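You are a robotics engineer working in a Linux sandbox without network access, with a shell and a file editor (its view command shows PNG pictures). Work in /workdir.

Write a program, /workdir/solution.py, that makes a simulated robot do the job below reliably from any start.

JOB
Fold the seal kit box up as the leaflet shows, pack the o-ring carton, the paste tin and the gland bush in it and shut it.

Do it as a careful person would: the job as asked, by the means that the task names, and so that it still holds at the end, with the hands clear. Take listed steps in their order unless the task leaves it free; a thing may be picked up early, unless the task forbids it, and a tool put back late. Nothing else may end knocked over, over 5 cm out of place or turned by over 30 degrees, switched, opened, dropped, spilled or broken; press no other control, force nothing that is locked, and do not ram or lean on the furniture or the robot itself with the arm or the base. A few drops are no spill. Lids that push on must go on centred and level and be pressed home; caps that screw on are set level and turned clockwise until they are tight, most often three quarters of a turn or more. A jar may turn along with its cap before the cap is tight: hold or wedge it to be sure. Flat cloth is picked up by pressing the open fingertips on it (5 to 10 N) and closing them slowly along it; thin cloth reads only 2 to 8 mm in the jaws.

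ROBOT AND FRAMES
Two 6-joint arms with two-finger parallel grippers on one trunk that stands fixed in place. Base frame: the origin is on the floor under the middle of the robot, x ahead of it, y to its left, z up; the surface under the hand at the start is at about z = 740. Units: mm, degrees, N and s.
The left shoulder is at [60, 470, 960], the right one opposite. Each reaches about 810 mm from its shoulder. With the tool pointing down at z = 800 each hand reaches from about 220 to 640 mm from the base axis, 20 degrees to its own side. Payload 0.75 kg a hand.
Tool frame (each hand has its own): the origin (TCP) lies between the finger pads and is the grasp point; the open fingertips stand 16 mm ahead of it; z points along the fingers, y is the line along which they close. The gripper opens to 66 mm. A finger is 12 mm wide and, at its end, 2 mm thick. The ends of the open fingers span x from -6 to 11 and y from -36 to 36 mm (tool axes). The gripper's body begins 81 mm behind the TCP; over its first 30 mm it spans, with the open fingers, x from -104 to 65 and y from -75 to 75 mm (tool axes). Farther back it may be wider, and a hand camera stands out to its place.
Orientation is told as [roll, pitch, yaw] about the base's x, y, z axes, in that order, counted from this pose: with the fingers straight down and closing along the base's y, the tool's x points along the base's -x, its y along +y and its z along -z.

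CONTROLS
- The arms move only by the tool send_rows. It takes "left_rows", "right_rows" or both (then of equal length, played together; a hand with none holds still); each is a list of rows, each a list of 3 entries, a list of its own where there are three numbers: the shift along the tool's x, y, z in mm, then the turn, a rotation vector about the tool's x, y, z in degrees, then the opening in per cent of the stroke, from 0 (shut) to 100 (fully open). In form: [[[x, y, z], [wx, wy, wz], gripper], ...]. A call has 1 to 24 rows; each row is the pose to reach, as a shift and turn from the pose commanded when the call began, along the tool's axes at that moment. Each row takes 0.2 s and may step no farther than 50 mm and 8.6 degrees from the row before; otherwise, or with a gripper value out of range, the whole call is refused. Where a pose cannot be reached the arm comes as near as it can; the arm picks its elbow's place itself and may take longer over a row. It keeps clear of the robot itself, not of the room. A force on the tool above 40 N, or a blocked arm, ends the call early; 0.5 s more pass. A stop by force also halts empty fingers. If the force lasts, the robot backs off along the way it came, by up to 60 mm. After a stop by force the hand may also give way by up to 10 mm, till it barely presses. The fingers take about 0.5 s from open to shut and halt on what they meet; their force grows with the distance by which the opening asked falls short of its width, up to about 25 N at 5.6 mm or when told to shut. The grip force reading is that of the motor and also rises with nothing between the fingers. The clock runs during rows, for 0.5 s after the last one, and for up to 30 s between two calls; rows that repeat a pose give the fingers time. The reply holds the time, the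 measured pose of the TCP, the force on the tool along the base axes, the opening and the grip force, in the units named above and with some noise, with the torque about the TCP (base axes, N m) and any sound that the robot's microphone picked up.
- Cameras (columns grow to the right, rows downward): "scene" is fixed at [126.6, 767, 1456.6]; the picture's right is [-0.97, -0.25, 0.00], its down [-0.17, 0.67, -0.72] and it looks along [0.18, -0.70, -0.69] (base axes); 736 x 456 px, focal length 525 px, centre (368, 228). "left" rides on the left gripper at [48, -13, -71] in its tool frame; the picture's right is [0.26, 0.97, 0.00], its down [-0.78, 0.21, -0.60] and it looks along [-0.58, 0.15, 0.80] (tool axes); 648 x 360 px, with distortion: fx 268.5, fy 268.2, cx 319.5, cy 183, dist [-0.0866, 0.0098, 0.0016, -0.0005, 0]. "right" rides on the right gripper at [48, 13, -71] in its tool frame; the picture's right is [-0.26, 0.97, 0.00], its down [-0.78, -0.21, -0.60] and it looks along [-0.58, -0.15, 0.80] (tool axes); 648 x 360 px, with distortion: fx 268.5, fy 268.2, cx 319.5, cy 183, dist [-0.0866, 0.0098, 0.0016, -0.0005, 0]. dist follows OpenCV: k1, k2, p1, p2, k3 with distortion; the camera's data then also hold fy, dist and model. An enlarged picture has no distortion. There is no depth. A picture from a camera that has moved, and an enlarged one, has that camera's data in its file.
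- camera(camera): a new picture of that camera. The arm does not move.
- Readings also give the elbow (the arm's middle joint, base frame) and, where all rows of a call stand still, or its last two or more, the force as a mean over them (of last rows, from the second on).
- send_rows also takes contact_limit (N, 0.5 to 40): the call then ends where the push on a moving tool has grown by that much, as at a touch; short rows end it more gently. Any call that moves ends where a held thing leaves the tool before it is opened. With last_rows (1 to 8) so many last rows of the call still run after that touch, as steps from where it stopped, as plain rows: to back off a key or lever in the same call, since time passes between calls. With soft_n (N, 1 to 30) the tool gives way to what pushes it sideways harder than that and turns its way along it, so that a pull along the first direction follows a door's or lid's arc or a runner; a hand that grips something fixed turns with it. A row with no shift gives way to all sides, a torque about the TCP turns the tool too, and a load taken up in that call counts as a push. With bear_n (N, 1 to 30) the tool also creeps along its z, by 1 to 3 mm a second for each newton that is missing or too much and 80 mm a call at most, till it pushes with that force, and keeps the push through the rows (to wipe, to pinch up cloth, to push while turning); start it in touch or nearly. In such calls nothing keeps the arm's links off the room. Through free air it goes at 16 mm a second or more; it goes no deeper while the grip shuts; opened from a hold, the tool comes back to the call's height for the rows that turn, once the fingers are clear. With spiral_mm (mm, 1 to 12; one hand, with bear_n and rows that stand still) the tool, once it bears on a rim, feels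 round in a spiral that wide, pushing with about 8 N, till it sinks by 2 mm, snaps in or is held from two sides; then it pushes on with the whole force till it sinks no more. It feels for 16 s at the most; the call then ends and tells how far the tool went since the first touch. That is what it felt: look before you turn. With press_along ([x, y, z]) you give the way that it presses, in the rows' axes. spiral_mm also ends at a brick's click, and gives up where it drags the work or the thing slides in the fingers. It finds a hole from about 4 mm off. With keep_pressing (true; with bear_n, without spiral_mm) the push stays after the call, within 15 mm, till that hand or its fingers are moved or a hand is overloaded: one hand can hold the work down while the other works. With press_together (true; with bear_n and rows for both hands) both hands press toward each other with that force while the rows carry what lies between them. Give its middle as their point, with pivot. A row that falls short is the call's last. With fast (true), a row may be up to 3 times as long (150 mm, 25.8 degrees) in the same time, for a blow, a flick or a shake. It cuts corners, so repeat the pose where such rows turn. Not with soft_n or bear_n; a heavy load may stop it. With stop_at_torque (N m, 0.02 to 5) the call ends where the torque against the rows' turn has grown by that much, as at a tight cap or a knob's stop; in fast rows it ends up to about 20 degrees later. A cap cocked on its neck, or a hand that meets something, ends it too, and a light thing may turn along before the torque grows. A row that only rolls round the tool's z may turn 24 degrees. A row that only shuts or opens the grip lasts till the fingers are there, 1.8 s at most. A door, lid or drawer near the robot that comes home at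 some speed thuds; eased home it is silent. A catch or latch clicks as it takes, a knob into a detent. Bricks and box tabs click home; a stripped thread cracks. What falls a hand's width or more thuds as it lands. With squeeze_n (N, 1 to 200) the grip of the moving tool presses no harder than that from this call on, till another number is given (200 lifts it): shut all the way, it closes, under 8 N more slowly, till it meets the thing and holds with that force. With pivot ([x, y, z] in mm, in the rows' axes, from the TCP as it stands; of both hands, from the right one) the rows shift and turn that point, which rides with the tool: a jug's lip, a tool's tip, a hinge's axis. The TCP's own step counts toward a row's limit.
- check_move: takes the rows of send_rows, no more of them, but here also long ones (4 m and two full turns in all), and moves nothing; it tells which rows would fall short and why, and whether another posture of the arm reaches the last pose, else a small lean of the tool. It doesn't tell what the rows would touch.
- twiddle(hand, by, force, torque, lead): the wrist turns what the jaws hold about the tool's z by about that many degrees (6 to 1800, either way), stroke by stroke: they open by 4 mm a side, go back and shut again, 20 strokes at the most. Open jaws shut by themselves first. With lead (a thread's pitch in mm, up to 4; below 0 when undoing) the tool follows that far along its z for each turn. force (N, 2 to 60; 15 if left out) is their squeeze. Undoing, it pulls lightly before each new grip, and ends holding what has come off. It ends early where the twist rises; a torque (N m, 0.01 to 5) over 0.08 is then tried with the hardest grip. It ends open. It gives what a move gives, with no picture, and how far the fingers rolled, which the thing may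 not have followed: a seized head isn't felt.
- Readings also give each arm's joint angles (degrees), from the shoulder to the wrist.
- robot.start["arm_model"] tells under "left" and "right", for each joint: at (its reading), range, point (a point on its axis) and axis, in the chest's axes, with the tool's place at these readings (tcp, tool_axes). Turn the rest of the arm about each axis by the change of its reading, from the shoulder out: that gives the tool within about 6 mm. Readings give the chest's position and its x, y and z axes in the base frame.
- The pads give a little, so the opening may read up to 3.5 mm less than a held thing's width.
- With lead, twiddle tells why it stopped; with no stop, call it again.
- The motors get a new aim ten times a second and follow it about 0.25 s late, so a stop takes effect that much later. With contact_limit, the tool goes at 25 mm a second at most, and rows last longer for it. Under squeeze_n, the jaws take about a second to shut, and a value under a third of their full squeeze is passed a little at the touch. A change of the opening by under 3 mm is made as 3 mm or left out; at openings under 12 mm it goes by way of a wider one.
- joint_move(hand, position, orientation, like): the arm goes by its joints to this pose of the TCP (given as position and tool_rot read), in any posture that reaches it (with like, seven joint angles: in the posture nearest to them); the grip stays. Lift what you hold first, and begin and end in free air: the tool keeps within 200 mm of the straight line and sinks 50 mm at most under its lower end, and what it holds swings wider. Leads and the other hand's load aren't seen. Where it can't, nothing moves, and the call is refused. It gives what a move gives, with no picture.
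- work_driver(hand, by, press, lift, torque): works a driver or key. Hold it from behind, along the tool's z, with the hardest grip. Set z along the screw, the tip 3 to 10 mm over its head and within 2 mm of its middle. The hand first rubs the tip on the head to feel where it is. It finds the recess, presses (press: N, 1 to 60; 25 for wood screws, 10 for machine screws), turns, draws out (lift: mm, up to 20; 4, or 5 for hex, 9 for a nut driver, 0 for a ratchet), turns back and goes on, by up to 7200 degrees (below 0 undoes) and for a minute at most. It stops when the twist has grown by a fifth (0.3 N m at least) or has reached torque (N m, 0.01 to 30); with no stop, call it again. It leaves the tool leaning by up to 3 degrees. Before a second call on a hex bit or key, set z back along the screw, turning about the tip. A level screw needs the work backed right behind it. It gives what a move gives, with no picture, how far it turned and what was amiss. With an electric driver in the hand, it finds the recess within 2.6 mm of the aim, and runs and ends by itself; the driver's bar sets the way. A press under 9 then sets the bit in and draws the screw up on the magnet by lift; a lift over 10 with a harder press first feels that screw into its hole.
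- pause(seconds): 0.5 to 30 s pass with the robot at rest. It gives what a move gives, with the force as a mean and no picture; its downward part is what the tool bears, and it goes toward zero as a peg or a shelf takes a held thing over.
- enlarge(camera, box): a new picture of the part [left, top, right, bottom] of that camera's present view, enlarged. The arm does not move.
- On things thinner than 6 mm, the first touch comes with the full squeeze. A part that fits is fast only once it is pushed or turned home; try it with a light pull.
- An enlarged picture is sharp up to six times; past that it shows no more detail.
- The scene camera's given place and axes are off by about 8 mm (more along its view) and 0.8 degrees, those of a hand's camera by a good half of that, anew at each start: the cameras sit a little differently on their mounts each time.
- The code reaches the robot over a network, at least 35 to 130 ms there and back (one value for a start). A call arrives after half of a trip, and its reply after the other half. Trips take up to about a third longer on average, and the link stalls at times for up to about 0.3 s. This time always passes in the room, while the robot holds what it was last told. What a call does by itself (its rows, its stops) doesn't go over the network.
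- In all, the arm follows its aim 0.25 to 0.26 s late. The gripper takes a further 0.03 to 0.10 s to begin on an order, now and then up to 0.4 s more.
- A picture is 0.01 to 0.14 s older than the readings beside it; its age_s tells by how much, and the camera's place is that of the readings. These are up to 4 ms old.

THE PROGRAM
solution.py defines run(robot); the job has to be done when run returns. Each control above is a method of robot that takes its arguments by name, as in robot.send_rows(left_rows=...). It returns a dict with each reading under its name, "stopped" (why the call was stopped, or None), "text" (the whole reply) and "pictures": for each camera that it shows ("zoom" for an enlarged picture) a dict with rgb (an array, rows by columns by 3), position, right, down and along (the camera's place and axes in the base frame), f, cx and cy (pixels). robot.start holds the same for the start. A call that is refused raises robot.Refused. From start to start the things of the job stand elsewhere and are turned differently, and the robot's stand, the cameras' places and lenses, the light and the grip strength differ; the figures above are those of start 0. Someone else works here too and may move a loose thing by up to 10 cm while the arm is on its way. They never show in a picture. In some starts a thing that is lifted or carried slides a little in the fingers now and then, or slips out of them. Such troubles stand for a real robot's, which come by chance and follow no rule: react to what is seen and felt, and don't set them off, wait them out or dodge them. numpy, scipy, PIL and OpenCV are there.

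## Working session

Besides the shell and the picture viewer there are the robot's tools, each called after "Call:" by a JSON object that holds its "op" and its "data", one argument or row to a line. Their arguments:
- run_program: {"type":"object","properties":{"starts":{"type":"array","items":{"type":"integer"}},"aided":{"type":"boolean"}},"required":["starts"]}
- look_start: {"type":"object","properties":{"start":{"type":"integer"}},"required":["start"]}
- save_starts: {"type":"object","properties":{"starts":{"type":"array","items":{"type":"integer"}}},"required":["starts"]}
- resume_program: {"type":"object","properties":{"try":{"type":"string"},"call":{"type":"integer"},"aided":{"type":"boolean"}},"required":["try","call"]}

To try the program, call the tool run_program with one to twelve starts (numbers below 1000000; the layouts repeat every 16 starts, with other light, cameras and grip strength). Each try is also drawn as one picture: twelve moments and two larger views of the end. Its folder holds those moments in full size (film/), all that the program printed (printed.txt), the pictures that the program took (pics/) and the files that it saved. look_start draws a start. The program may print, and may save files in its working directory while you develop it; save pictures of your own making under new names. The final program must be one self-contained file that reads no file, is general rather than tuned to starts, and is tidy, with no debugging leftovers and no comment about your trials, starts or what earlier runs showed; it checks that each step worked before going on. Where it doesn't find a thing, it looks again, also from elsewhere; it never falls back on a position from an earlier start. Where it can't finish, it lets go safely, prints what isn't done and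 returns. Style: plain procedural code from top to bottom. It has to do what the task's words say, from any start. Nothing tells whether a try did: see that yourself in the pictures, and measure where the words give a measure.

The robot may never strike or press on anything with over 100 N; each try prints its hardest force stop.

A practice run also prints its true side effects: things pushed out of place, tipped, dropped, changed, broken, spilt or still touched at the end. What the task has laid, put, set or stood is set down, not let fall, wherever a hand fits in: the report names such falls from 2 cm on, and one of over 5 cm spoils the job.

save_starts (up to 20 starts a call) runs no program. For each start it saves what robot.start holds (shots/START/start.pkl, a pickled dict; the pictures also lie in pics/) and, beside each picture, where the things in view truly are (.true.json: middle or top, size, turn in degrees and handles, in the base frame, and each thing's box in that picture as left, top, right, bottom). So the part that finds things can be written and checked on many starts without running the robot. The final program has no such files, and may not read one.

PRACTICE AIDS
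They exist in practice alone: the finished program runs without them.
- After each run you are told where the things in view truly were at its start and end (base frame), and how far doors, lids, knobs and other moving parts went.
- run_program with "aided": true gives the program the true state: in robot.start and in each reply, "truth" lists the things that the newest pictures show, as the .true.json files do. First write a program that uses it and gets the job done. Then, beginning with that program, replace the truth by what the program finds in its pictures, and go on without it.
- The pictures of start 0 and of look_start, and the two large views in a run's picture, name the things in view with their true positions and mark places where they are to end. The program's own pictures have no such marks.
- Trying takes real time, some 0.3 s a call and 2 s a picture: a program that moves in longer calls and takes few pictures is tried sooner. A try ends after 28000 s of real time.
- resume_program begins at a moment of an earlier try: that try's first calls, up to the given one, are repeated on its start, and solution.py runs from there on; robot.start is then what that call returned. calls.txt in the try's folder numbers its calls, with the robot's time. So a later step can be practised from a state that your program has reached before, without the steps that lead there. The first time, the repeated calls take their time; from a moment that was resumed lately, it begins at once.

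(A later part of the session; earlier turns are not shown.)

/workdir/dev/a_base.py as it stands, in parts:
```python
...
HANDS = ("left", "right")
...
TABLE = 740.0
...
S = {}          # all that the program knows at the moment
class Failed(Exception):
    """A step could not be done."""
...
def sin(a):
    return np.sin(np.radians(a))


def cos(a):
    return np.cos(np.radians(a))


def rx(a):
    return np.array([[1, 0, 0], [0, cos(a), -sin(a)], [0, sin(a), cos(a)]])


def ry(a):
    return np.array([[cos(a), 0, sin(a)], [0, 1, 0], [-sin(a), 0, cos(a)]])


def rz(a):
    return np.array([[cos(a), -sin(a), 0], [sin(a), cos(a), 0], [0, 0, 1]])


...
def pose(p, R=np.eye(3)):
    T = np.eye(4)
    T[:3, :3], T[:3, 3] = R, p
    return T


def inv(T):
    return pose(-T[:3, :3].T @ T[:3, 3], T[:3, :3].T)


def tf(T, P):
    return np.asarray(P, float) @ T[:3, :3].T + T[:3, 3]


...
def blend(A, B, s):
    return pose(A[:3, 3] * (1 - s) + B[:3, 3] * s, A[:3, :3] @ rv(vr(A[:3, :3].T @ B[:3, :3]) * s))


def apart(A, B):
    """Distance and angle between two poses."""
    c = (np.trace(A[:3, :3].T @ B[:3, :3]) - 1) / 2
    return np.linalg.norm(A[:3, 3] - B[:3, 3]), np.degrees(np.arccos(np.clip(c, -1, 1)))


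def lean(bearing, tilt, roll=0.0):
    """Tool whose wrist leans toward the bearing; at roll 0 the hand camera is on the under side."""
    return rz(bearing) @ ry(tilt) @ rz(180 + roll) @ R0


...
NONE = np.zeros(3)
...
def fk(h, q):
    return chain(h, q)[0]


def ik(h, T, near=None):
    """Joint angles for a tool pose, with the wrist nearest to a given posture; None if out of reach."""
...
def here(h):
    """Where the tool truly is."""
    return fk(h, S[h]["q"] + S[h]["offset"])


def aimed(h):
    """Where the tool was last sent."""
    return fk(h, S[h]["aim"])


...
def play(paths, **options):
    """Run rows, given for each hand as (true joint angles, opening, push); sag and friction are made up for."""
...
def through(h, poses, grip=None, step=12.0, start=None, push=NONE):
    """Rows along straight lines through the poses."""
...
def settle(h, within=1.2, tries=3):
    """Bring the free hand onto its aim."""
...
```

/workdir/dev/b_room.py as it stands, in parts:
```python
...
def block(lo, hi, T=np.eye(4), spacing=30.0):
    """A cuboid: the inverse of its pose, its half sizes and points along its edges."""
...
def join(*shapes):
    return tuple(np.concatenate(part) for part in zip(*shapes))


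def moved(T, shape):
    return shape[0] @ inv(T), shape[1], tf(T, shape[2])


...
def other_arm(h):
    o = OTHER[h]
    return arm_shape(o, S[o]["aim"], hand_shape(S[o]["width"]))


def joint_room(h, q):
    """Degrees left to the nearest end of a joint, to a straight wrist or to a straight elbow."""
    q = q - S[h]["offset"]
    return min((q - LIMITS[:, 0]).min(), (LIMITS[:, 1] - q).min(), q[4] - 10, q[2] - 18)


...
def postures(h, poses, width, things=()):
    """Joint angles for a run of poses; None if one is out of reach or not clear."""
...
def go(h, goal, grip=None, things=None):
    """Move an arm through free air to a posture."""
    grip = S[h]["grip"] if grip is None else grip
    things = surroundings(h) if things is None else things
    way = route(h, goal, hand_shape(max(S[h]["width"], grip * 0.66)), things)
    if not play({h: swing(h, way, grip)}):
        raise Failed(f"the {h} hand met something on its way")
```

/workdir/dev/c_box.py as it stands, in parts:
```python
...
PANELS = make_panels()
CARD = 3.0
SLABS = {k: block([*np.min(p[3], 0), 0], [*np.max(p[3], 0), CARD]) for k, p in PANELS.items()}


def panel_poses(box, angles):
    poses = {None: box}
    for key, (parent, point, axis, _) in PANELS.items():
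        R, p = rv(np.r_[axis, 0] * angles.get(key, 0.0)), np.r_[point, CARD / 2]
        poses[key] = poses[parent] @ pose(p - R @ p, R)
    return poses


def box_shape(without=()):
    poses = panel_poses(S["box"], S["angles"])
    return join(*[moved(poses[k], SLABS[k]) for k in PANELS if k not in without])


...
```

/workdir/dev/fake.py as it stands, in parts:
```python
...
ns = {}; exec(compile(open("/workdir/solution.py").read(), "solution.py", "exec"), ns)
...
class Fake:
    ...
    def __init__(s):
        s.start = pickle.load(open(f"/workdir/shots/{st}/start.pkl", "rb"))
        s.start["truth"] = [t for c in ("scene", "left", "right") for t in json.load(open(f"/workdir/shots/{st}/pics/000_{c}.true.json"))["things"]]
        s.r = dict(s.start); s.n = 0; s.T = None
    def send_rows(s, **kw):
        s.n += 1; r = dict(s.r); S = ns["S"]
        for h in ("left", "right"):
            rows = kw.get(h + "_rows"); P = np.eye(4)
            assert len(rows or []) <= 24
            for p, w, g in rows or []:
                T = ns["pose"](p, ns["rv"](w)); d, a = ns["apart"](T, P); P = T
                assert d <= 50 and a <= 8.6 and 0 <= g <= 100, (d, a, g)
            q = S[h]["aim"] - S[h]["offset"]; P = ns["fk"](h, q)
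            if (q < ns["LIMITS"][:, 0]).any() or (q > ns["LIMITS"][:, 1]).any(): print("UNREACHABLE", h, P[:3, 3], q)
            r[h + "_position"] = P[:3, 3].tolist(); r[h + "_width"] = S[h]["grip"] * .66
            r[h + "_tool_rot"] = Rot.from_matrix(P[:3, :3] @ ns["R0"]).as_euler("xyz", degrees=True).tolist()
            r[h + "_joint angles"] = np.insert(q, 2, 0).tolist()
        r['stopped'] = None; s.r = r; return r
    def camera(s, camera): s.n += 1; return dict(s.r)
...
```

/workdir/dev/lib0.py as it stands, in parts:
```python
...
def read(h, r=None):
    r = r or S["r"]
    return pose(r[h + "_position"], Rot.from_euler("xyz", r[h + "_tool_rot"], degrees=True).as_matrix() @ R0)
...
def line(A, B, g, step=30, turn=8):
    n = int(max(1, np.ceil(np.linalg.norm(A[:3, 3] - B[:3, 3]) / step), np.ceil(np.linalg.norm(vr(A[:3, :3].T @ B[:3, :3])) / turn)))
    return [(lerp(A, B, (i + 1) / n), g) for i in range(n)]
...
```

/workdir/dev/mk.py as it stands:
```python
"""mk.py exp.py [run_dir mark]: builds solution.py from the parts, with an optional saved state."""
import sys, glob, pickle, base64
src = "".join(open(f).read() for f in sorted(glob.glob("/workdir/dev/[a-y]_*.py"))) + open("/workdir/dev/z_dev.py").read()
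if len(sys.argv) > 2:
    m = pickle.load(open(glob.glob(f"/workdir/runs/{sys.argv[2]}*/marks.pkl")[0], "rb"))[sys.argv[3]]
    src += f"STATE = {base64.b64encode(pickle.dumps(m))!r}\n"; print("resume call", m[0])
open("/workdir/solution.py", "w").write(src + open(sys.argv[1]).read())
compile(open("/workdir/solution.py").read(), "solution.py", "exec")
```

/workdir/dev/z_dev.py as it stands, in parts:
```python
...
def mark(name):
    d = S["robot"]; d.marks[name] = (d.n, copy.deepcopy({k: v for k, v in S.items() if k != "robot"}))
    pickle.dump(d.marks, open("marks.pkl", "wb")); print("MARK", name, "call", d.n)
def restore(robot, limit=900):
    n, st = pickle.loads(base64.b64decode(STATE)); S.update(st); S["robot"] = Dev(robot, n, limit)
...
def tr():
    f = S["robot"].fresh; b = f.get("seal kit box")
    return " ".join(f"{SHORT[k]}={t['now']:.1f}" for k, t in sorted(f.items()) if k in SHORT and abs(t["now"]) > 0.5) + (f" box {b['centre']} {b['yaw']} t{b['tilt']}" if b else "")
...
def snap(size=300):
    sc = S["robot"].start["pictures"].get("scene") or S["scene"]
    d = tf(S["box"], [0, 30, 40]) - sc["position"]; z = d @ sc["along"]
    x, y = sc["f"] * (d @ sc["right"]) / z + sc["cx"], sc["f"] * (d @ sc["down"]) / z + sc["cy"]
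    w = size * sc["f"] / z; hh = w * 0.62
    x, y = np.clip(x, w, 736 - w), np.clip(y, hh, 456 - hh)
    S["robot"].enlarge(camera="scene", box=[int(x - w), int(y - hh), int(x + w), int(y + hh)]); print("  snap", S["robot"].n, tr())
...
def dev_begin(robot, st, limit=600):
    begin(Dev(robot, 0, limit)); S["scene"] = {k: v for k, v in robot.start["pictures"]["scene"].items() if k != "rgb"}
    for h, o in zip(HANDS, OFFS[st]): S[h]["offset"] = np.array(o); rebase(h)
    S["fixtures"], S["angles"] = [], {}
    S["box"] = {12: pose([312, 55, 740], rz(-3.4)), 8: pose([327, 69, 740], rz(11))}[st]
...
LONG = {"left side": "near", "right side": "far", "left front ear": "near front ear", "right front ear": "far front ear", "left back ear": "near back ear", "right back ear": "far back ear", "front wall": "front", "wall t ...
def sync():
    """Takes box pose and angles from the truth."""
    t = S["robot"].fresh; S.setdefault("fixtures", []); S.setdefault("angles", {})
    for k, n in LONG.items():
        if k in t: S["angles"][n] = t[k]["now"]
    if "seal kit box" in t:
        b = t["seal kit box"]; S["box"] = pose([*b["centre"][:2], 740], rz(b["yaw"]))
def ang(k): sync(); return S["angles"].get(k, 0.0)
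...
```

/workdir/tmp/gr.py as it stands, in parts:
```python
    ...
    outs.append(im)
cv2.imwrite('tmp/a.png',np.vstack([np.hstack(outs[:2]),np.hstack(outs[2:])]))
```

Call:
{"op": "resume_program", "data": {
  "try": "030_start12",
  "call": 89,
  "aided": true
}}

```text
start 12: the program ran to its end; ended at 220 s after 26 calls; force stops 0; side effects: kit box is still touched; picture: runs/031_start12/film.png
truly, at the start (base frame, mm): seal kit box middle [312.0, 55.0, 741.0], turned -3.0 degrees; o-ring carton middle [492.0, -113.0, 750.0], turned -86.0 degrees; seal kit box inside top [312.0, 57.0, 743.0], turned -3.0 degrees; paste tin middle [343.0, -240.0, 749.0], turned -52.0 degrees; gland bush middle [261.0, -166.0, 750.0], turned -93.0 degrees; jack ram middle [432.0, -407.0, 820.0], turned -90.0 degrees; seal kit box inner wall middle [302.0, -109.0, 741.0], turned to -0.0 degrees (shut 90.0, open 0.0); seal kit box wall top middle [304.0, -81.0, 741.0], turned to -0.0 degrees (shut 90.0, open 0.0); wiper ring middle [344.0, -409.0, 769.0], turned -90.0 degrees; seal kit box right front ear middle [417.0, -58.0, 741.0], turned to -0.0 degrees (shut 90.0, open 0.0); seal kit box front wall middle [306.0, -52.0, 741.0], turned to -0.0 degrees (shut 90.0, open 0.0); seal kit box left side middle [200.0, 62.0, 741.0], turned to -0.0 degrees (shut 90.0, open 0.0); seal kit box back wall middle [318.0, 162.0, 741.0], turned to -0.0 degrees (shut 90.0, open 0.0); oil tank middle [512.0, -417.0, 808.0], turned -90.0 degrees; seal kit box left front ear middle [194.0, -46.0, 741.0], turned to -0.0 degrees (shut 90.0, open 0.0); seal kit box left back ear middle [206.0, 168.0, 741.0], turned to 0.0 degrees (shut 90.0, open 0.0)
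truly, at the end (base frame, mm): seal kit box middle [292.0, 56.0, 741.0], turned 0.0 degrees; o-ring carton middle [492.0, -113.0, 750.0], turned -86.0 degrees; paste tin middle [343.0, -240.0, 749.0], turned -52.0 degrees; gland bush middle [261.0, -166.0, 750.0], turned -93.0 degrees; seal kit box front wall middle [292.0, -51.0, 742.0], turned to 0.1 degrees (shut 90.0, open 0.0); seal kit box right back ear middle [355.0, 136.0, 771.0], turned to 85.9 degrees (shut 90.0, open 0.0); seal kit box wall top middle [292.0, -80.0, 742.0], turned to 0.0 degrees (shut 90.0, open 0.0); seal kit box right side middle [383.0, 56.0, 767.0], turned to 81.7 degrees (shut 90.0, open 0.0); seal kit box right front ear middle [398.0, -47.0, 764.0], turned to -34.0 degrees (shut 90.0, open 0.0); seal kit box inner wall middle [292.0, -109.0, 742.0], turned to -0.0 degrees (shut 90.0, open 0.0); seal kit box back wall middle [293.0, 163.0, 741.0], turned to 0.0 degrees (shut 90.0, open 0.0); seal kit box left side middle [180.0, 56.0, 742.0], turned to 0.0 degrees (shut 90.0, open 0.0); seal kit box right lid wing middle [395.0, 268.0, 742.0], turned to 0.0 degrees (shut 90.0, open 0.0); seal kit box lid middle [293.0, 265.0, 741.0], turned to -0.0 degrees (shut 90.0, open 0.0); seal kit box left back ear middle [181.0, 163.0, 742.0], turned to 0.0 degrees (shut 90.0, open 0.0); seal kit box left lid wing middle [192.0, 269.0, 742.0], turned to 0.0 degrees (shut 90.0, open 0.0)
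truly, parts that move: seal kit box inner wall turns from 90 (shut) to 0 (open) degrees: -0 at the start, -0 to -0 on the way, -0 at the end; seal kit box wall top turns from 90 (shut) to 0 (open) degrees: -0 at the start, -0 to -0 on the way, 0 at the end; seal kit box right front ear turns from 90 (shut) to 0 (open) degrees: -0 at the start, -71.3 to -0 on the way, -34 at the end; seal kit box front wall turns from 90 (shut) to 0 (open) degrees: -0 at the start, -0 to 0.1 on the way, 0.1 at the end; seal kit box left side turns from 90 (shut) to 0 (open) degrees: -0 at the start, -0 to -0 on the way, 0 at the end; seal kit box back wall turns from 90 (shut) to 0 (open) degrees: -0 at the start, -0 to -0 on the way, 0 at the end; seal kit box left front ear turns from 90 (shut) to 0 (open) degrees: -0 at the start, -0 to -0 on the way, -0 at the end; seal kit box left back ear turns from 90 (shut) to 0 (open) degrees: 0 at the start, 0 to 0 on the way, 0 at the end
91 145 tip [-24.4   6.8  32. ] F [ 5.7 -3.4 -0.6] farB=-0.7 farF=-0.7 far=133.2 box [293.0, 56.0, 741.0] 0.0 t0
92 (150, 10) tip [-27.3   7.3  29.4] F [ 8.2 -4.   9.8] farB=-6.1 farF=-6.1 far=138.8 box [293.0, 56.0, 741.0] 0.0 t0
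93 (155, 15) tip [-29.7   7.6  26.9] F [ 9.5 -3.5 14.5] farB=-17.5 farF=-17.5 far=143.5 box [293.0, 56.0, 741.0] 0.0 t0
94 (160, 20) tip [-31.5   7.9  24.2] F [ 9.7 -3.3 20.6] farB=-31.1 farF=-31.1 far=148.4 box [293.0, 56.0, 741.0] 0.0 t0
95 (165, 25) tip [-35.4   7.8  17.3] F [10.4 -4.7 21.8] farB=-67.0 farF=-71.3 far=159.4 box [292.0, 56.0, 741.0] 0.0 t0
96 rest tip [33.2  6.6 39.7] F [-9.6  6.4  1.9] farB=-32.1 farF=-34.0 far=85.9 box [292.0, 56.0, 741.0] 0.0 t0
99 ear 60 tip [-21.5  62.5  37.3] F [ 5.8 -3.1 -2.3] farB=39.1 farF=-34.0 far=86.7 box [292.0, 56.0, 741.0] 0.0 t0
101   rest tip [ 4.  73.3 84.4] F [-0.5  0.9 -3.8] farB=6.0 farF=-34.0 far=86.0 box [292.0, 56.0, 741.0] 0.0 t0
103 ear 100 tip [-33.8  36.3  38.4] F [-4.8  6.5  1.2] farB=78.1 farF=-34.0 far=84.3 box [292.0, 56.0, 741.0] 0.0 t0
105   rest tip [-8.6 69.4 85.7] F [-0.4 -0.2 -3.6] farB=38.4 farF=-34.0 far=84.0 box [292.0, 56.0, 741.0] 0.0 t0
107 ear 140 tip [-25.4   7.8  38.2] F [-4.8  5.8  2.1] farB=127.7 farF=-34.0 far=81.7 box [292.0, 56.0, 741.0] 0.0 t0
109   rest tip [-11.9  65.2  87. ] F [-1.  -0.  -4.1] farB=65.2 farF=-34.0 far=81.8 box [292.0, 56.0, 741.0] 0.0 t0
111 ear 170 tip [-10.4  -6.6  37. ] F [-6.   6.   2.7] farB=164.4 farF=-34.0 far=81.7 box [292.0, 56.0, 741.0] 0.0 t0
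113   rest tip [-18.8  59.9  89.3] F [ 0.1  0.5 -4. ] farB=85.9 farF=-34.0 far=81.7 box [292.0, 56.0, 741.0] 0.0 t0
  snap 115 farB=85.9 farF=-34.0 far=81.7 box [292.0, 56.0, 741.0] 0.0 t0
MARK end call 115
```

```bash
cd /workdir; cat > dev/x17.py <<'EOF'
def run(robot):
    restore(robot); h = "left"; v = 10; L = 52.0; sg = 1
    S["robot"].camera(camera=h); sync()
    def frame(): sync(); return S["box"] @ pose([86.5, v, 0])
    K = frame()
    def sh(t):
        T = inv(K) @ here(h); w = S[h]["width"] / 2
        print(S["robot"].n, t, "in", tf(T, [4.5, -sg * w, 16]), "out", tf(T, [4.5, sg * w, 16]), "w", 2 * w, "g", S["robot"].last.get("left_gripper_force"), "F", K[:3, :3].T @ S[h]["force"], tr())
    def T_(d, t, w, z=5.3):
        R = lean(0, -t, 90 * sg); return K @ pose(np.array([-d, 0, z]) - R @ [4.5, -sg * w / 2, 16], R)
    def row(d, t, w, grip, f, z=5.3):
        T = T_(d, t, w, z); F = np.array([0, 0, -f])
        return (ik(h, T, S[h]["aim"]), grip, np.r_[F, np.cross(T[:3, :3] @ [0, -sg * w / 2, 0], F) / 1000])
    P = 18; d = 3; w0 = 61; g = w0 / .66; t0 = -3
    play({h: through(h, [pose([0, 0, 10]) @ aimed(h), T_(d, t0, w0, 22), T_(d, t0, w0, 13)], g)}); settle(h, 0.8); sh("over")
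    play({h: [row(d, t0, w0, g, 0, 9), row(d, t0, w0, g, 2), row(d, t0, w0, g, 8), row(d, t0, w0, g, P)]}); sh("press")
    play({h: [row(d, t0, 55, 0, P)] * 6}, squeeze_n=12); sh("squeeze")
    for ts in np.linspace(t0, 45, 13)[1:].reshape(4, 3):
        w = S[h]["width"]
        play({h: [row(np.interp(t, [10, 25], [d, 0]), t, w, 0, np.interp(t, [15, 35], [P, 10])) for t in ts]}); sh(f"t={ts[-1]:.0f}"); t = ts[-1]
        if S[h]["width"] < 42: break
    w = S[h]["width"]
    play({h: [row(0, t, w + k, (w + 9) / .66, 6) for k in (0, 2, 6, 9)] + [row(0, t, w + 9, (w + 9) / .66, 0, z) for z in (8, 20, 35)]}); sh("open"); mark("c2")
    a0 = ang("far"); K = frame()
    def F_(a, t, e, w):
        R = lean(0, -t, 90 * sg); p = ry(-a) @ [L - 1, 0, -1.5] + [0, 0, 1.5]
        return K @ pose(p - R @ [4.5, sg * w / 2, 16 - e], R)
    t0 = -10; e = (L * sin(a0) - 4.0) / cos(t0) - 2.5; e = min(e, 22)
    ww = lambda a, t: e * np.tan(np.radians(max(0, 90 - a + t))) + 3 / cos(max(0, 90 - a + t))
    print("e", e, "w", ww(a0, t0)); w0 = ww(a0, t0) + 14
    play({h: through(h, [pose([0, 0, 30]) @ F_(a0, t0, e, w0 - 8), F_(a0, t0, e, w0 - 8)], w0 / .66)}); settle(h); sh("astride")
    play({h: through(h, [F_(a0, t0, e, ww(a0, t0))], 0) * 2}, squeeze_n=200); sh("close")
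    for a in (a0 + 12, a0 + 25, a0 + 40, 80):
        play({h: through(h, [pose([0, 0, 2]) @ F_(a, t0, e, ww(a, t0))], 0, step=5)}); sh(f"raise {a:.0f}")
    mark("pinched")
    for a in (100, 115, 130):
        play({h: through(h, [pose([0, 0, 1]) @ F_(x, x - 90, e, 3) for x in (a - 10, a - 5, a)], 0, step=6)}); sh(f"turn {a:.0f}")
    mark("end"); S["robot"].camera(camera=h); snap()
EOF
python3 dev/mk.py dev/x17.py 025 c0 && time timeout 60 python3 dev/fake.py 12 | tail -4
```

```text
resume call 12
17 t=9 in [-3.   0.   5.3] out [-3.   0.   5.3] w 0.0 g 0.1 F [0.3 0.5 0.3]  box [312.0, 55.0, 741.0] -3.0 t0
18 open in [-0. -0. 35.] out [ 8.9 -0.  36.4] w 9.0 g 0.1 F [0.3 0.5 0.3]  box [312.0, 55.0, 741.0] -3.0 t0
MARK c2 call 18
e -6.5617064475429805 w -19.9369750321879Traceback (most recent call last):
  File "/workdir/dev/fake.py", line 30, in <module>
    f = Fake(); ns["run"](f); print("calls", f.n)
                ~~~~~~~~~^^^
  File "solution.py", line 546, in run
    play({h: through(h, [pose([0, 0, 30]) @ F_(a0, t0, e, w0 - 8), F_(a0, t0, e, w0 - 8)], w0 / .66)}); settle(h); sh("astride")
    ~~~~^^^^^^^^^^^^^^^^^^^^^^^^^^^^^^^^^^^^^^^^^^^^^^^^^^^^^^^^^^^^^^^^^^^^^^^^^^^^^^^^^^^^^^^^^^^^^^
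  File "solution.py", line 221, in play
    reply = S["robot"].send_rows(**rows, **options)
  File "solution.py", line 460, in g
    r = f(**kw); s.n += 1; s.last = r; s.note(r)
  File "/workdir/dev/fake.py", line 20, in send_rows
    assert d <= 50 and a <= 8.6 and 0 <= g <= 100, (d, a, g)
           ^^^^^^^^^^^^^^^^^^^^^^^^^^^^^^^^^^^^^^
AssertionError: (np.float64(15.088055770578368), np.float64(4.709491733781739), -8.99541671543621)

real	0m0.572s
user	0m0.544s
sys	0m0.109s
```

```bash
cd /workdir; sed -i 's/a0 = ang("far"); K = frame()/a0 = max(ang("far"), 18); K = frame()/' dev/x17.py; python3 dev/mk.py dev/x17.py 025 c0 && time timeout 60 python3 dev/fake.py 12 | tail -4
```

```text
resume call 12
27 turn 130 in [-26.5   0.   34.1] out [-26.5   0.   34.1] w 0.0 g 0.1 F [0.3 0.5 0.3]  box [312.0, 55.0, 741.0] -3.0 t0
MARK end call 27
  snap 29  box [312.0, 55.0, 741.0] -3.0 t0
calls 17
real	0m0.579s
user	0m0.541s
sys	0m0.072s
```

Call:
{"op": "resume_program", "data": {
  "try": "025_start12",
  "call": 12,
  "aided": true
}}

```text
start 12: the program ran to its end; ended at 50 s after 26 calls; force stops 0; side effects: kit box right side is still touched; picture: runs/032_start12/film.png
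truly, at the start (base frame, mm): seal kit box middle [312.0, 55.0, 741.0], turned -3.0 degrees; o-ring carton middle [492.0, -113.0, 750.0], turned -86.0 degrees; seal kit box inside top [312.0, 57.0, 743.0], turned -3.0 degrees; paste tin middle [343.0, -240.0, 749.0], turned -52.0 degrees; gland bush middle [261.0, -166.0, 750.0], turned -93.0 degrees; jack ram middle [432.0, -407.0, 820.0], turned -90.0 degrees; seal kit box inner wall middle [302.0, -109.0, 741.0], turned to -0.0 degrees (shut 90.0, open 0.0); seal kit box wall top middle [304.0, -81.0, 741.0], turned to -0.0 degrees (shut 90.0, open 0.0); wiper ring middle [344.0, -409.0, 769.0], turned -90.0 degrees; seal kit box right front ear middle [417.0, -58.0, 741.0], turned to -0.0 degrees (shut 90.0, open 0.0); seal kit box front wall middle [306.0, -52.0, 741.0], turned to -0.0 degrees (shut 90.0, open 0.0); seal kit box left side middle [200.0, 62.0, 741.0], turned to -0.0 degrees (shut 90.0, open 0.0); seal kit box back wall middle [318.0, 162.0, 741.0], turned to -0.0 degrees (shut 90.0, open 0.0); oil tank middle [512.0, -417.0, 808.0], turned -90.0 degrees; seal kit box left front ear middle [194.0, -46.0, 741.0], turned to -0.0 degrees (shut 90.0, open 0.0); seal kit box left back ear middle [206.0, 168.0, 741.0], turned to 0.0 degrees (shut 90.0, open 0.0)
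truly, at the end (base frame, mm): seal kit box middle [300.0, 52.0, 742.0], turned -1.0 degrees; o-ring carton middle [492.0, -113.0, 750.0], turned -86.0 degrees; seal kit box inside top [300.0, 54.0, 744.0], turned -1.0 degrees; paste tin middle [343.0, -240.0, 749.0], turned -52.0 degrees; gland bush middle [261.0, -166.0, 750.0], turned -93.0 degrees; seal kit box right side middle [370.0, 51.0, 763.0], turned to 128.3 degrees (shut 90.0, open 0.0); seal kit box right back ear middle [372.0, 158.0, 763.0], turned to 0.0 degrees (shut 90.0, open 0.0); seal kit box back wall middle [302.0, 159.0, 742.0], turned to -0.2 degrees (shut 90.0, open 0.0); seal kit box right front ear middle [368.0, -57.0, 763.0], turned to -0.1 degrees (shut 90.0, open 0.0); seal kit box front wall middle [298.0, -55.0, 742.0], turned to 0.4 degrees (shut 90.0, open 0.0); seal kit box wall top middle [297.0, -84.0, 742.0], turned to 0.0 degrees (shut 90.0, open 0.0); seal kit box left side middle [188.0, 54.0, 742.0], turned to 0.0 degrees (shut 90.0, open 0.0); seal kit box inner wall middle [297.0, -112.0, 743.0], turned to 0.0 degrees (shut 90.0, open 0.0); seal kit box left back ear middle [190.0, 161.0, 742.0], turned to 0.2 degrees (shut 90.0, open 0.0); seal kit box left front ear middle [186.0, -53.0, 742.0], turned to 0.6 degrees (shut 90.0, open 0.0); seal kit box lid middle [304.0, 261.0, 742.0], turned to 0.0 degrees (shut 90.0, open 0.0)
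truly, parts that move: seal kit box inner wall turns from 90 (shut) to 0 (open) degrees: -0 at the start, -0 to -0 on the way, 0 at the end; seal kit box wall top turns from 90 (shut) to 0 (open) degrees: -0 at the start, -0 to -0 on the way, 0 at the end; seal kit box right front ear turns from 90 (shut) to 0 (open) degrees: -0 at the start, -0.1 to -0 on the way, -0.1 at the end; seal kit box front wall turns from 90 (shut) to 0 (open) degrees: -0 at the start, -0 to 0.6 on the way, 0.4 at the end; seal kit box left side turns from 90 (shut) to 0 (open) degrees: -0 at the start, -0 to -0 on the way, 0 at the end; seal kit box back wall turns from 90 (shut) to 0 (open) degrees: -0 at the start, -0.6 to 2 on the way, -0.2 at the end; seal kit box left front ear turns from 90 (shut) to 0 (open) degrees: -0 at the start, -0 to 0.6 on the way, 0.6 at the end; seal kit box left back ear turns from 90 (shut) to 0 (open) degrees: 0 at the start, 0 to 0.2 on the way, 0.2 at the end
17 over in [-3.4 -2.1 12.9] out [59.2 -1.9  9.8] w 62.7 g 0.1 F [-4.9  4.2 -0.5] far=6.6 box [304.0, 57.0, 742.0] -3.0 t0
18 press in [-2.2 -2.4  5.4] out [60.4 -2.6  2.7] w 62.7 g 0.1 F [ 1.2 -1.8 22.3] far=6.6 box [304.0, 57.0, 741.0] -3.0 t0
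19 squeeze in [-2.4 -2.3  5.3] out [51.6 -2.5  3.1] w 54.0 g 9.7 F [-1.4  0.2 12.7] far=7.0 box [304.0, 57.0, 741.0] -3.0 t0
20 t=9 in [-2.7 -1.9  5.5] out [50. -2. 14.] w 53.4 g 10.0 F [ 6.1 -6.7 12. ] far=19.7 box [304.0, 57.0, 741.0] -3.0 t0
21 t=21 in [ 2.2 -1.5  5.8] out [46.7 -1.2 23. ] w 47.7 g 9.8 F [ 5.5 -6.7  9.1] far=30.2 box [303.0, 57.0, 741.0] -3.0 t0
22 t=33 in [ 1.5 -1.3  6.2] out [41.3 -0.7 32.1] w 47.5 g 9.9 F [ 4.8 -1.6  5.7] far=41.9 box [303.0, 57.0, 741.0] -3.0 t0
23 t=45 in [ 1.3 -1.   7.6] out [33.9 -0.  40.2] w 46.1 g 10.0 F [ 0.9 -1.5 13.7] far=53.8 box [303.0, 58.0, 741.0] -2.0 t0
24 open in [ 1.6  1.  32.8] out [40.3  1.4 71.9] w 55.1 g 0.1 F [ 3.5 -7.4 -5.9] far=22.6 box [303.0, 58.0, 742.0] -2.0 t0
MARK c2 call 24
e 13.729925819960172 w 27.037117310602166
28 astride in [ 7.7  1.7 10.6] out [47.2  1.8  3.1] w 40.2 g 0.1 F [ 3.6 -3.7 -4.3] farW=0.7 far=17.2 box [300.0, 59.0, 742.0] -3.0 t0
29 close in [26.6 -3.2 25.9] out [38.2 -3.3 23.9] w 11.8 g 33.1 F [-12.4  10.5  14.8] farW=0.7 far=43.5 box [305.0, 53.0, 741.0] -3.0 t0
30 raise 35 in [27.1 -5.3 32.3] out [34.1 -5.4 31.1] w 7.2 g 33.3 F [-0.2 -2.1  5.6] farW=0.7 far=56.2 box [310.0, 51.0, 741.0] -3.0 t0
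31 raise 48 in [22.1 -4.7 36.6] out [26.3 -4.8 35.9] w 4.2 g 33.3 F [ 7.4 -8.8  4.3] farW=0.7 far=66.6 box [310.0, 51.0, 741.0] -3.0 t0
32 raise 63 in [15.9 -3.3 38.2] out [17.9 -3.4 37.9] w 2.0 g 33.0 F [ 9.2 -9.1  0.1] farW=0.7 far=77.5 box [310.0, 52.0, 741.0] -3.0 t0
33 raise 80 in [ 6.7  1.  39.2] out [ 8.7  1.  38.9] w 2.0 g 33.1 F [10.2 -8.5 -3.1] back=-0.6 farW=0.7 far=78.4 box [302.0, 54.0, 742.0] -1.0 t0
MARK pinched call 33
34 turn 100 in [-7.4  0.2 39. ] out [-5.4  0.2 39.3] w 2.0 g 32.8 F [ 6.3 -7.9 -3.6] back=-0.6 front=0.6 farW=0.7 far=98.3 box [300.0, 53.0, 742.0] -1.0 t0
35 turn 115 in [-16.4   1.   35.8] out [-14.6   1.   36.6] w 2.0 g 33.6 F [ 5.1 -7.2 -3.1] front=0.6 farW=0.7 far=113.6 box [300.0, 53.0, 742.0] -1.0 t0
36 turn 130 in [-24.9  -0.1  32.2] out [-23.3  -0.1  33.5] w 2.0 g 33.0 F [ 0.9 -1.9  2.2] nearF=0.6 far=128.0 box [300.0, 52.0, 742.0] -1.0 t0
MARK end call 36
  snap 38 nearF=0.6 far=128.3 box [300.0, 52.0, 742.0] -1.0 t0
```

```bash
cd /workdir; cat > tmp/top2.py <<'EOF'
import pickle, json, numpy as np, cv2
out = []
for st in range(16):
    pic = pickle.load(open(f"shots/{st}/start.pkl","rb"))["pictures"]["scene"]
    s = 2.6; xs, ys = np.arange(950, 80, -s), np.arange(680, -480, -s)
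    X, Y = np.meshgrid(xs, ys, indexing="ij"); d = np.stack([X, Y, 0*X+740], -1) - pic["position"]
    z = d @ pic["along"]; u = pic["f"]*(d@pic["right"])/z+pic["cx"]; v = pic["f"]*(d@pic["down"])/z+pic["cy"]
    im = cv2.remap(np.ascontiguousarray(pic["rgb"]), u.astype("f4"), v.astype("f4"), cv2.INTER_LINEAR)
    for x in (500, 600, 700): cv2.line(im, (0, int((950-x)/s)), (12, int((950-x)/s)), (255,0,0), 1)
    for y in (400, 200, 0, -200): cv2.line(im, (int((680-y)/s), im.shape[0]-12), (int((680-y)/s), im.shape[0]), (255,0,0), 1)
    cv2.putText(im, str(st), (16, 16), 0, 0.6, (0,255,0), 2); out.append(im)
cv2.imwrite("tmp/a.png", np.vstack([np.hstack(out[i:i+4]) for i in range(0,16,4)])[..., ::-1])
EOF
python3 tmp/top2.py
```

```text
(no output)
```

View /workdir/tmp/a.png

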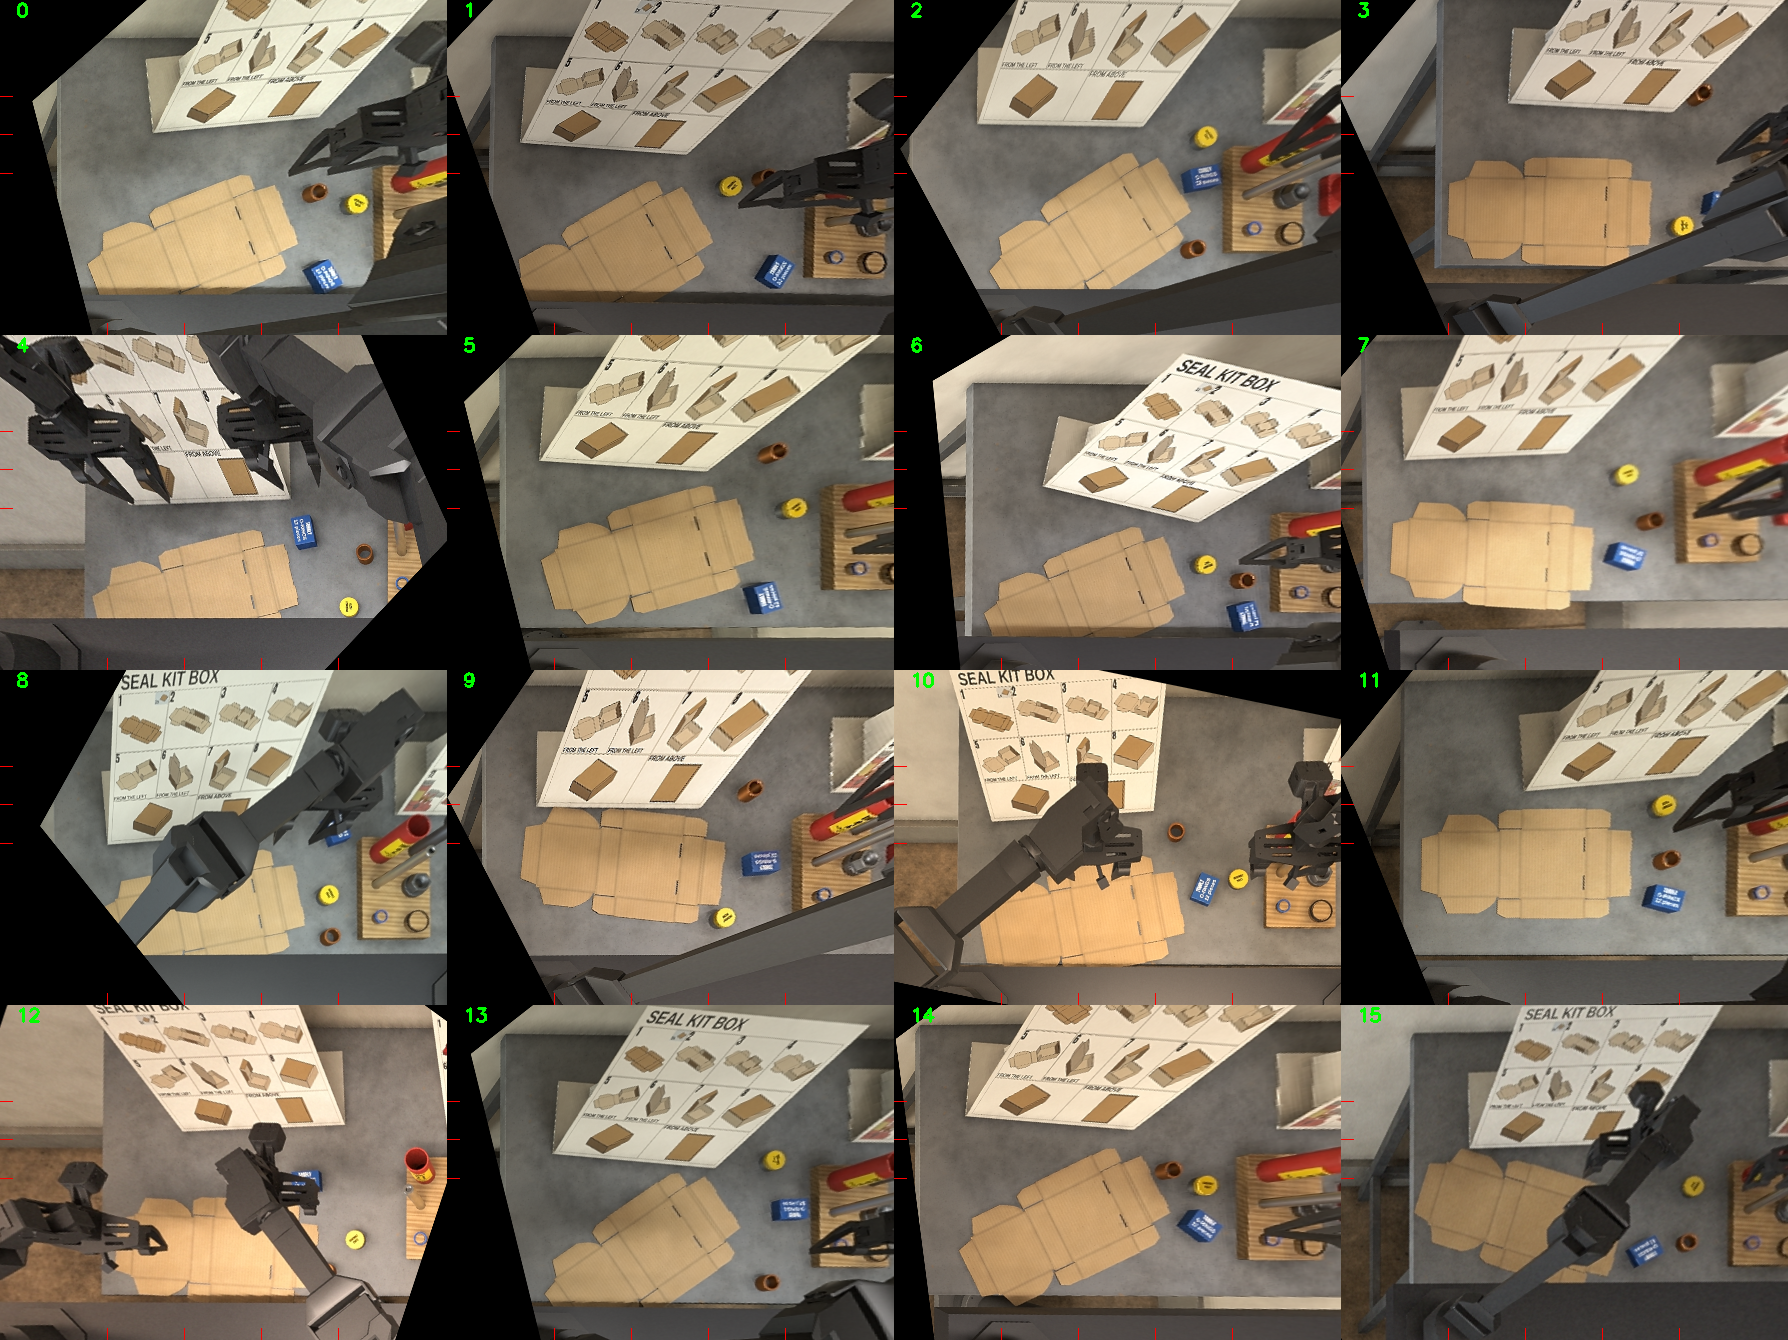

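```bash
cd /workdir; python3 - <<'EOF'
s=open('/workdir/dev/c_box.py').read()
i=s.index("def box_shape")
s=s[:i]+'''def box_shape(without=(), standing=False):
    """The box as it stands now; with standing, only the panels that rise from the table."""
    poses = panel_poses(S["box"], S["angles"])
    slabs = [moved(poses[k], SLABS[k]) for k in PANELS if not k.startswith(tuple(without))]
    slabs = [s for s in slabs if not standing or s[2][:, 2].max() > TABLE + 12]
    return [join(*slabs)] if slabs else []


def item_shapes(without=None):
    return [block([-ITEMS[k][0] / 2, -ITEMS[k][1] / 2, 0], [ITEMS[k][0] / 2, ITEMS[k][1] / 2, ITEMS[k][2]], T)
            for k, T in S["items"].items() if k != without]


def surroundings(h):
    """All that a hand has to keep clear of on its way, with a margin for each."""
    return [(other_arm(h), 20)] + [(s, 10) for s in box_shape() + item_shapes()]


def neighbours(h, without=()):
    """All that a hand has to keep clear of while it works on some panels."""
    return [(other_arm(h), 12)] + [(s, 2) for s in box_shape(without, True)] + [(s, 4) for s in item_shapes()]
'''
s=s.replace('CARD = 3.0\n','CARD = 3.0\nITEMS = {"o-ring carton": (70, 50, 20), "paste tin": (47, 47, 19), "gland bush": (42, 42, 20)}\n')
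open('/workdir/dev/c_box.py','w').write(s)
EOF
cat > dev/f_fold.py <<'EOF'


# ---------------------------------------------------------------- folding a flap with one hand

# For each flap: its width, and places along its crease where the fingers can take it.
FLAPS = {"far": (51, (10, 35, -15, 60, -40, -62)), "near": (51, (10, 35, -15, 60, -40, -62)),
         "far wing": (43, (222, 202, 246)), "near wing": (43, (222, 202, 246)),
         "flap": (42.8, (0, 25, -25, 48, -48)), "inner": (51.2, (0, -18, 18, -73, 73))}
SKIN = 2.3          # height over a surface at which a fingertip's model point lies when the finger touches


def crease_frame(key, spot):
    """On the table under a crease; x points along the flat flap, z up."""
    _, point, axis, _ = PANELS[key]
    return S["box"] @ pose([*(point + np.abs(axis) * spot), 0], rz(np.degrees(np.arctan2(axis[0], -axis[1]))))


def jaw(K, point, tilt, hold, finger, width, depth=0.0):
    """Pose astride a crease, tilted inward, with the outer (1) or inner (-1) pad at a point, depth over its tip."""
    side, cant = hold
    R = ry(-tilt) @ rx(cant) @ lean(0, 0, 90 * side)
    low = 4.5 + 4.5 * np.clip(cant / 12, -1, 1) * -side
    return K @ pose(point - R @ [low, finger * side * width / 2, 16 - depth], R)


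def pad_push(T, force, hold, finger, width):
    """The push of one fingertip, as a force and a torque between the two."""
    return np.r_[force, np.cross(T[:3, :3] @ [0, finger * hold[0] * width / 2, 0], force) / 1000]


def choose_hold(key, poses, width, hands=HANDS):
    """The first hand, place and way of holding with which all the poses are in reach and clear."""
    things = {h: neighbours(h, (key,)) for h in hands}
    for cant in (0, 14, -14, 26, -26):
        for h in hands:
            for spot in FLAPS[key][1]:
                K = crease_frame(key, spot)
                for hold in ((1, cant), (-1, cant)):
                    qs = postures(h, poses(K, hold), width, things[h])
                    if qs:
                        return h, K, hold, qs
    return None


def plan_stroke(key):
    width = FLAPS[key][0] + 10.5

    def poses(K, hold):
        return [jaw(K, [-3.5, 0, z], t, (hold[0], hold[1] * max(t, 0) / 45), -1, width)
                for z, t in ((32, -3), (5, -3), (5, 9), (5, 21), (5, 33), (5, 45), (36, 45))]
    return choose_hold(key, poses, width)


def edge_stroke(key):
    """Lift a flat flap: one fingertip holds the card down at the crease, the other takes the edge up by friction."""
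    h, K, hold, qs = with_room(lambda: plan_stroke(key))
    span = FLAPS[key][0] + 3.5
    wide, loose = span + 7, span - 16

    def row(tilt, width, opening, force, z=CARD + SKIN):
        inside = np.interp(tilt, [10, 25], [3.5, 0.5])
        T = jaw(K, [-inside, 0, z], tilt, (hold[0], hold[1] * max(tilt, 0) / 45), -1, width)
        return ik(h, T), opening / 0.66, pad_push(T, np.array([0, 0, -force]), hold, -1, width)

    go(h, qs[0], wide / 0.66)
    play({h: [row(-3, wide, wide, 0, z) for z in (22, 13, 13)]})
    settle(h, 0.8)
    play({h: [row(-3, wide, wide, f, z) for f, z in ((0, 9), (2, 5.3), (8, 5.3), (18, 5.3))]})
    play({h: [row(-3, w, loose, 18) for w in np.linspace(wide, span, 5)] + [row(-3, span, loose, 18)] * 2 +
         [row(t, np.interp(t, [10, 25], [span, span - 6]), loose, np.interp(t, [15, 35], [18, 10]))
          for t in np.linspace(-3, 45, 15)[1:]]}, squeeze_n=12)
    held = max(S[h]["width"], span - 9)
    print(key, "stroke: width", S[h]["width"], tr())
    play({h: [row(45, held + w, held + 9, 6) for w in (0, 2, 6, 9)] + [row(45, held + 9, held + 9, 0, z) for z in (9, 20, 36)]})
    return h


def pinch_pose(K, key, hold, angle, tilt, depth, width):
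    """Pose with the outer pad on the edge of a flap that stands at an angle."""
    return jaw(K, ry(-angle) @ [FLAPS[key][0], 0, -1.5] + [0, 0, 1.5], tilt, hold, 1, width, depth)


def pinch_plan(key, turn_to=None):
    """How to get the fingers round a flap's edge, and, if asked, to turn it over from there."""
    angle = S["angles"][key]
    tilt = max(-9.0, angle - 90) if angle > 30 or turn_to else -9.0
    depth = min(14.0, (FLAPS[key][0] * sin(angle) - 3.5) / cos(tilt) - 1)
    slack = 3 + depth * np.tan(np.radians(90 - angle + tilt))

    def poses(K, hold):
        T = pinch_pose(K, key, hold, angle, tilt, depth, slack)
        turned = [pinch_pose(K, key, hold, a, a - 90, depth, 3) for a in np.linspace(85, turn_to or 85, 5)]
        return [T @ pose([0, 0, -30]), T] + (turned if turn_to else [])
    found = choose_hold(key, poses, slack + 16)
    return found and (*found, tilt, depth, slack)


def pinch(key, turn_to=None):
    """Take a flap by its faces; as the fingers shut, it comes upright between them."""
    h, K, hold, qs, tilt, depth, slack = with_room(lambda: pinch_plan(key, turn_to))
    angle, T = S["angles"][key], fk(h, qs[1])
    go(h, qs[0], (slack + 16) / 0.66)
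    play({h: through(h, [T @ pose([0, 0, -depth - 6])], step=8)})
    settle(h)
    play({h: through(h, [T], step=6)})
    rows = [(qs[1], max(0, slack - 4) / 0.66, NONE)] * 2
    for a in np.arange(angle + 7, 90 + tilt + 7, 7):
        a = min(a, 90 + tilt)
        width = 3 + depth * np.tan(np.radians(90 - a + tilt))
        T = pose([0, 0, 1.5]) @ pinch_pose(K, key, hold, a, tilt, depth, width)
        rows.append((ik(h, T), max(0, width - 10) / 0.66, NONE))
    play({h: rows + [(rows[-1][0], 0, NONE)] * 3}, squeeze_n=200)
    print(key, "pinch: width", S[h]["width"], "depth", round(depth), tr())
    return h, K, hold, 90 + tilt, depth


def let_go(h, opening=30.0):
    T = aimed(h)
    play({h: [(S[h]["aim"], opening / 0.66, NONE)] * 3 + through(h, [T @ pose([0, 0, -35])], opening / 0.66)})


def overfold(key, peak):
    """Turn a flap over in the fingers, then press it on down with the outer fingertip."""
    h, K, hold, angle, depth = pinch(key, 134)
    if not 0.8 < S[h]["width"] < 9:
        let_go(h)
        return h
    turned = [pose([0, 0, 1]) @ pinch_pose(K, key, hold, a, a - 90, depth, 3) for a in np.linspace(angle, 134, 11)[1:]]
    play({h: [(ik(h, T), 0, NONE) for T in turned]})
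    print(key, "turned", tr())
    radius = FLAPS[key][0] - depth

    def row(a, tilt, width, force, lift=0.0):
        tip = ry(-a) @ [radius, 0, -1.5] + [0, 0, 1.5 + lift + SKIN * np.clip((a - 90 - tilt) / 40, 0, 1)]
        T = jaw(K, tip, tilt, hold, 1, width)
        return ik(h, T), (width + 4) / 0.66, pad_push(T, K[:3, :3] @ ry(-a) @ [0, 0, force], hold, 1, width)

    out = [row(a, t, w, 4) for a, t, w in ((135, 42, 4), (136, 38, 10), (136, 32, 18), (136, 25, 26), (137, 18, 33), (137, 11, 38), (137, 4, 40), (137, -3, 40))]
    firm = 18 if key in ("far", "near") else 6
    play({h: out + [row(a, -3, 40, min(firm, 4 + (a - 137))) for a in np.linspace(137, peak, 8)[1:]]})
    tip = tf(inv(K) @ here(h), [4.5, hold[0] * S[h]["width"] / 2, 16])
    print(key, "pressed: tip", tip, "F", S[h]["force"], tr())
    play({h: [row(a, -3, 40, 2) for a in np.linspace(peak, 132, 4)[1:]] + [row(132, -3, 40, 0, z) for z in (10, 25, 45)]})
    return h


def start_crease(key):
    for _ in range(5):
        if S["angles"].get(key, 0) > 16:
            return
        look(edge_stroke(key), key)
    raise Failed(f"the {key} panel does not come up")


def drag(target, key):
    """Move the box to a new place on the table by one of its walls."""
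    h, K, hold, angle, depth = pinch(key)
    grasp, start = inv(S["box"]) @ pose([0, 0, 1]) @ aimed(h), S["box"]
    far, turn = apart(start, target)
    n = int(max(far / 10, turn / 3)) + 1
    play({h: [(ik(h, blend(start, target, (i + 1) / n) @ grasp), 0, NONE) for i in range(n)]})
    S["box"] = target
    let_go(h)
    look(h, key)


def with_room(plan):
    found = plan()
    if not found:
        raise Failed("no room")
    return found
EOF
cat >> dev/z_dev.py <<'EOF'
def sync():
    t = S["robot"].fresh; S.setdefault("fixtures", []); S.setdefault("angles", {}); S.setdefault("items", {})
    for k, n in LONG.items():
        if k in t: S["angles"][n] = t[k]["now"]
    for k in ITEMS:
        if k in t: S["items"][k] = pose([*t[k]["centre"][:2], t[k]["foot_top_z"][0]], rz(t[k]["yaw"]))
    P = panel_poses(np.eye(4), S["angles"]); a, b = [], []
    for k, n in LONG.items():
        if k in t and "ear" not in n and "wing" not in n: a.append(tf(P[n], [*PANELS[n][1], 1.5])[:2]); b.append(t[k]["pivot"][:2])
    if "seal kit box" in t: a.append([0, 0]); b.append(t["seal kit box"]["centre"][:2])
    if len(a) >= 2:
        a, b = np.array(a), np.array(b); A, B = a - a.mean(0), b - b.mean(0)
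        yaw = np.degrees(np.arctan2((A[:, 0] * B[:, 1] - A[:, 1] * B[:, 0]).sum(), (A * B).sum()))
        S["box"] = pose([*(b.mean(0) - rz(yaw)[:2, :2] @ a.mean(0)), 740], rz(yaw))
def where(): return f"box {S['box'][:2, 3]} {np.degrees(np.arctan2(S['box'][1, 0], S['box'][0, 0])):.1f}"
def look(h, key=None):
    T = aimed(h)
    for up in (110, 80, 50, 20):
        q = ik(h, pose([0, 0, up]) @ T)
        if q is not None and joint_room(h, q) > 3: go(h, q); break
    S["robot"].camera(camera=h); sync()
    if key and {v: k for k, v in LONG.items()}[key] not in S["robot"].fresh or len(S["robot"].fresh) < 8: S["robot"].camera(camera="scene"); sync()
    print("look", S["robot"].n, where(), {k: v for k, v in S["angles"].items() if abs(v) > 1.5})
EOF
cat > dev/x18.py <<'EOF'
def run(robot):
    dev_begin(robot, 12, 1500); sync()
    start_crease("far"); mark("started")
    look(overfold("far", 160), "far"); mark("far")
    drag(pose([392, 128, 740], rz(0)), "far"); mark("moved")
    start_crease("near"); mark("started2")
    look(overfold("near", 160), "near"); mark("near"); snap()
EOF
python3 - <<'EOF'
s=open('/workdir/dev/fake.py').read()
s=s.replace('f = Fake(); ns["run"](f)','''def fake_look(h, key=None):
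    S = ns["S"]; a = S["angles"].get(key, 0); S["angles"][key] = 22 if a < 16 else 84
    q = ns["ik"](h, ns["pose"]([0, 0, 50]) @ ns["aimed"](h))
    if q is not None: ns["go"](h, q)
ns["look"] = fake_look; _sync = ns["sync"]; ns["sync"] = lambda: _sync() if "items" not in ns["S"] else None
f = Fake(); ns["run"](f)''').replace('r[h + "_width"] = S[h]["grip"] * .66','r[h + "_width"] = max(2.0, S[h]["grip"] * .66)')
open('/workdir/dev/fake.py','w').write(s)
EOF
python3 dev/mk.py dev/x18.py && time timeout 60 python3 dev/fake.py 12 | tail -22 | cut -c1-150
```

```text
far stroke: width 38.5  box [312.0, 55.0, 741.0] -3.0 t0
MARK started call 6
far pinch: width 2.0 depth 14  box [312.0, 55.0, 741.0] -3.0 t0
far turned  box [312.0, 55.0, 741.0] -3.0 t0
far pressed: tip [-32.3  -0.   17.8] F [0.3 0.5 0.3]  box [312.0, 55.0, 741.0] -3.0 t0
MARK far call 14
far pinch: width 2.0 depth 14  box [312.0, 55.0, 741.0] -3.0 t0
MARK moved call 21
near stroke: width 38.5  box [312.0, 55.0, 741.0] -3.0 t0
MARK started2 call 28
near pinch: width 2.0 depth 14  box [312.0, 55.0, 741.0] -3.0 t0
near turned  box [312.0, 55.0, 741.0] -3.0 t0
near pressed: tip [-32.3  -0.   17.8] F [0.3 0.5 0.3]  box [312.0, 55.0, 741.0] -3.0 t0
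MARK near call 36
  snap 37  box [312.0, 55.0, 741.0] -3.0 t0
calls 37
real	0m1.084s
user	0m1.094s
sys	0m0.104s
```

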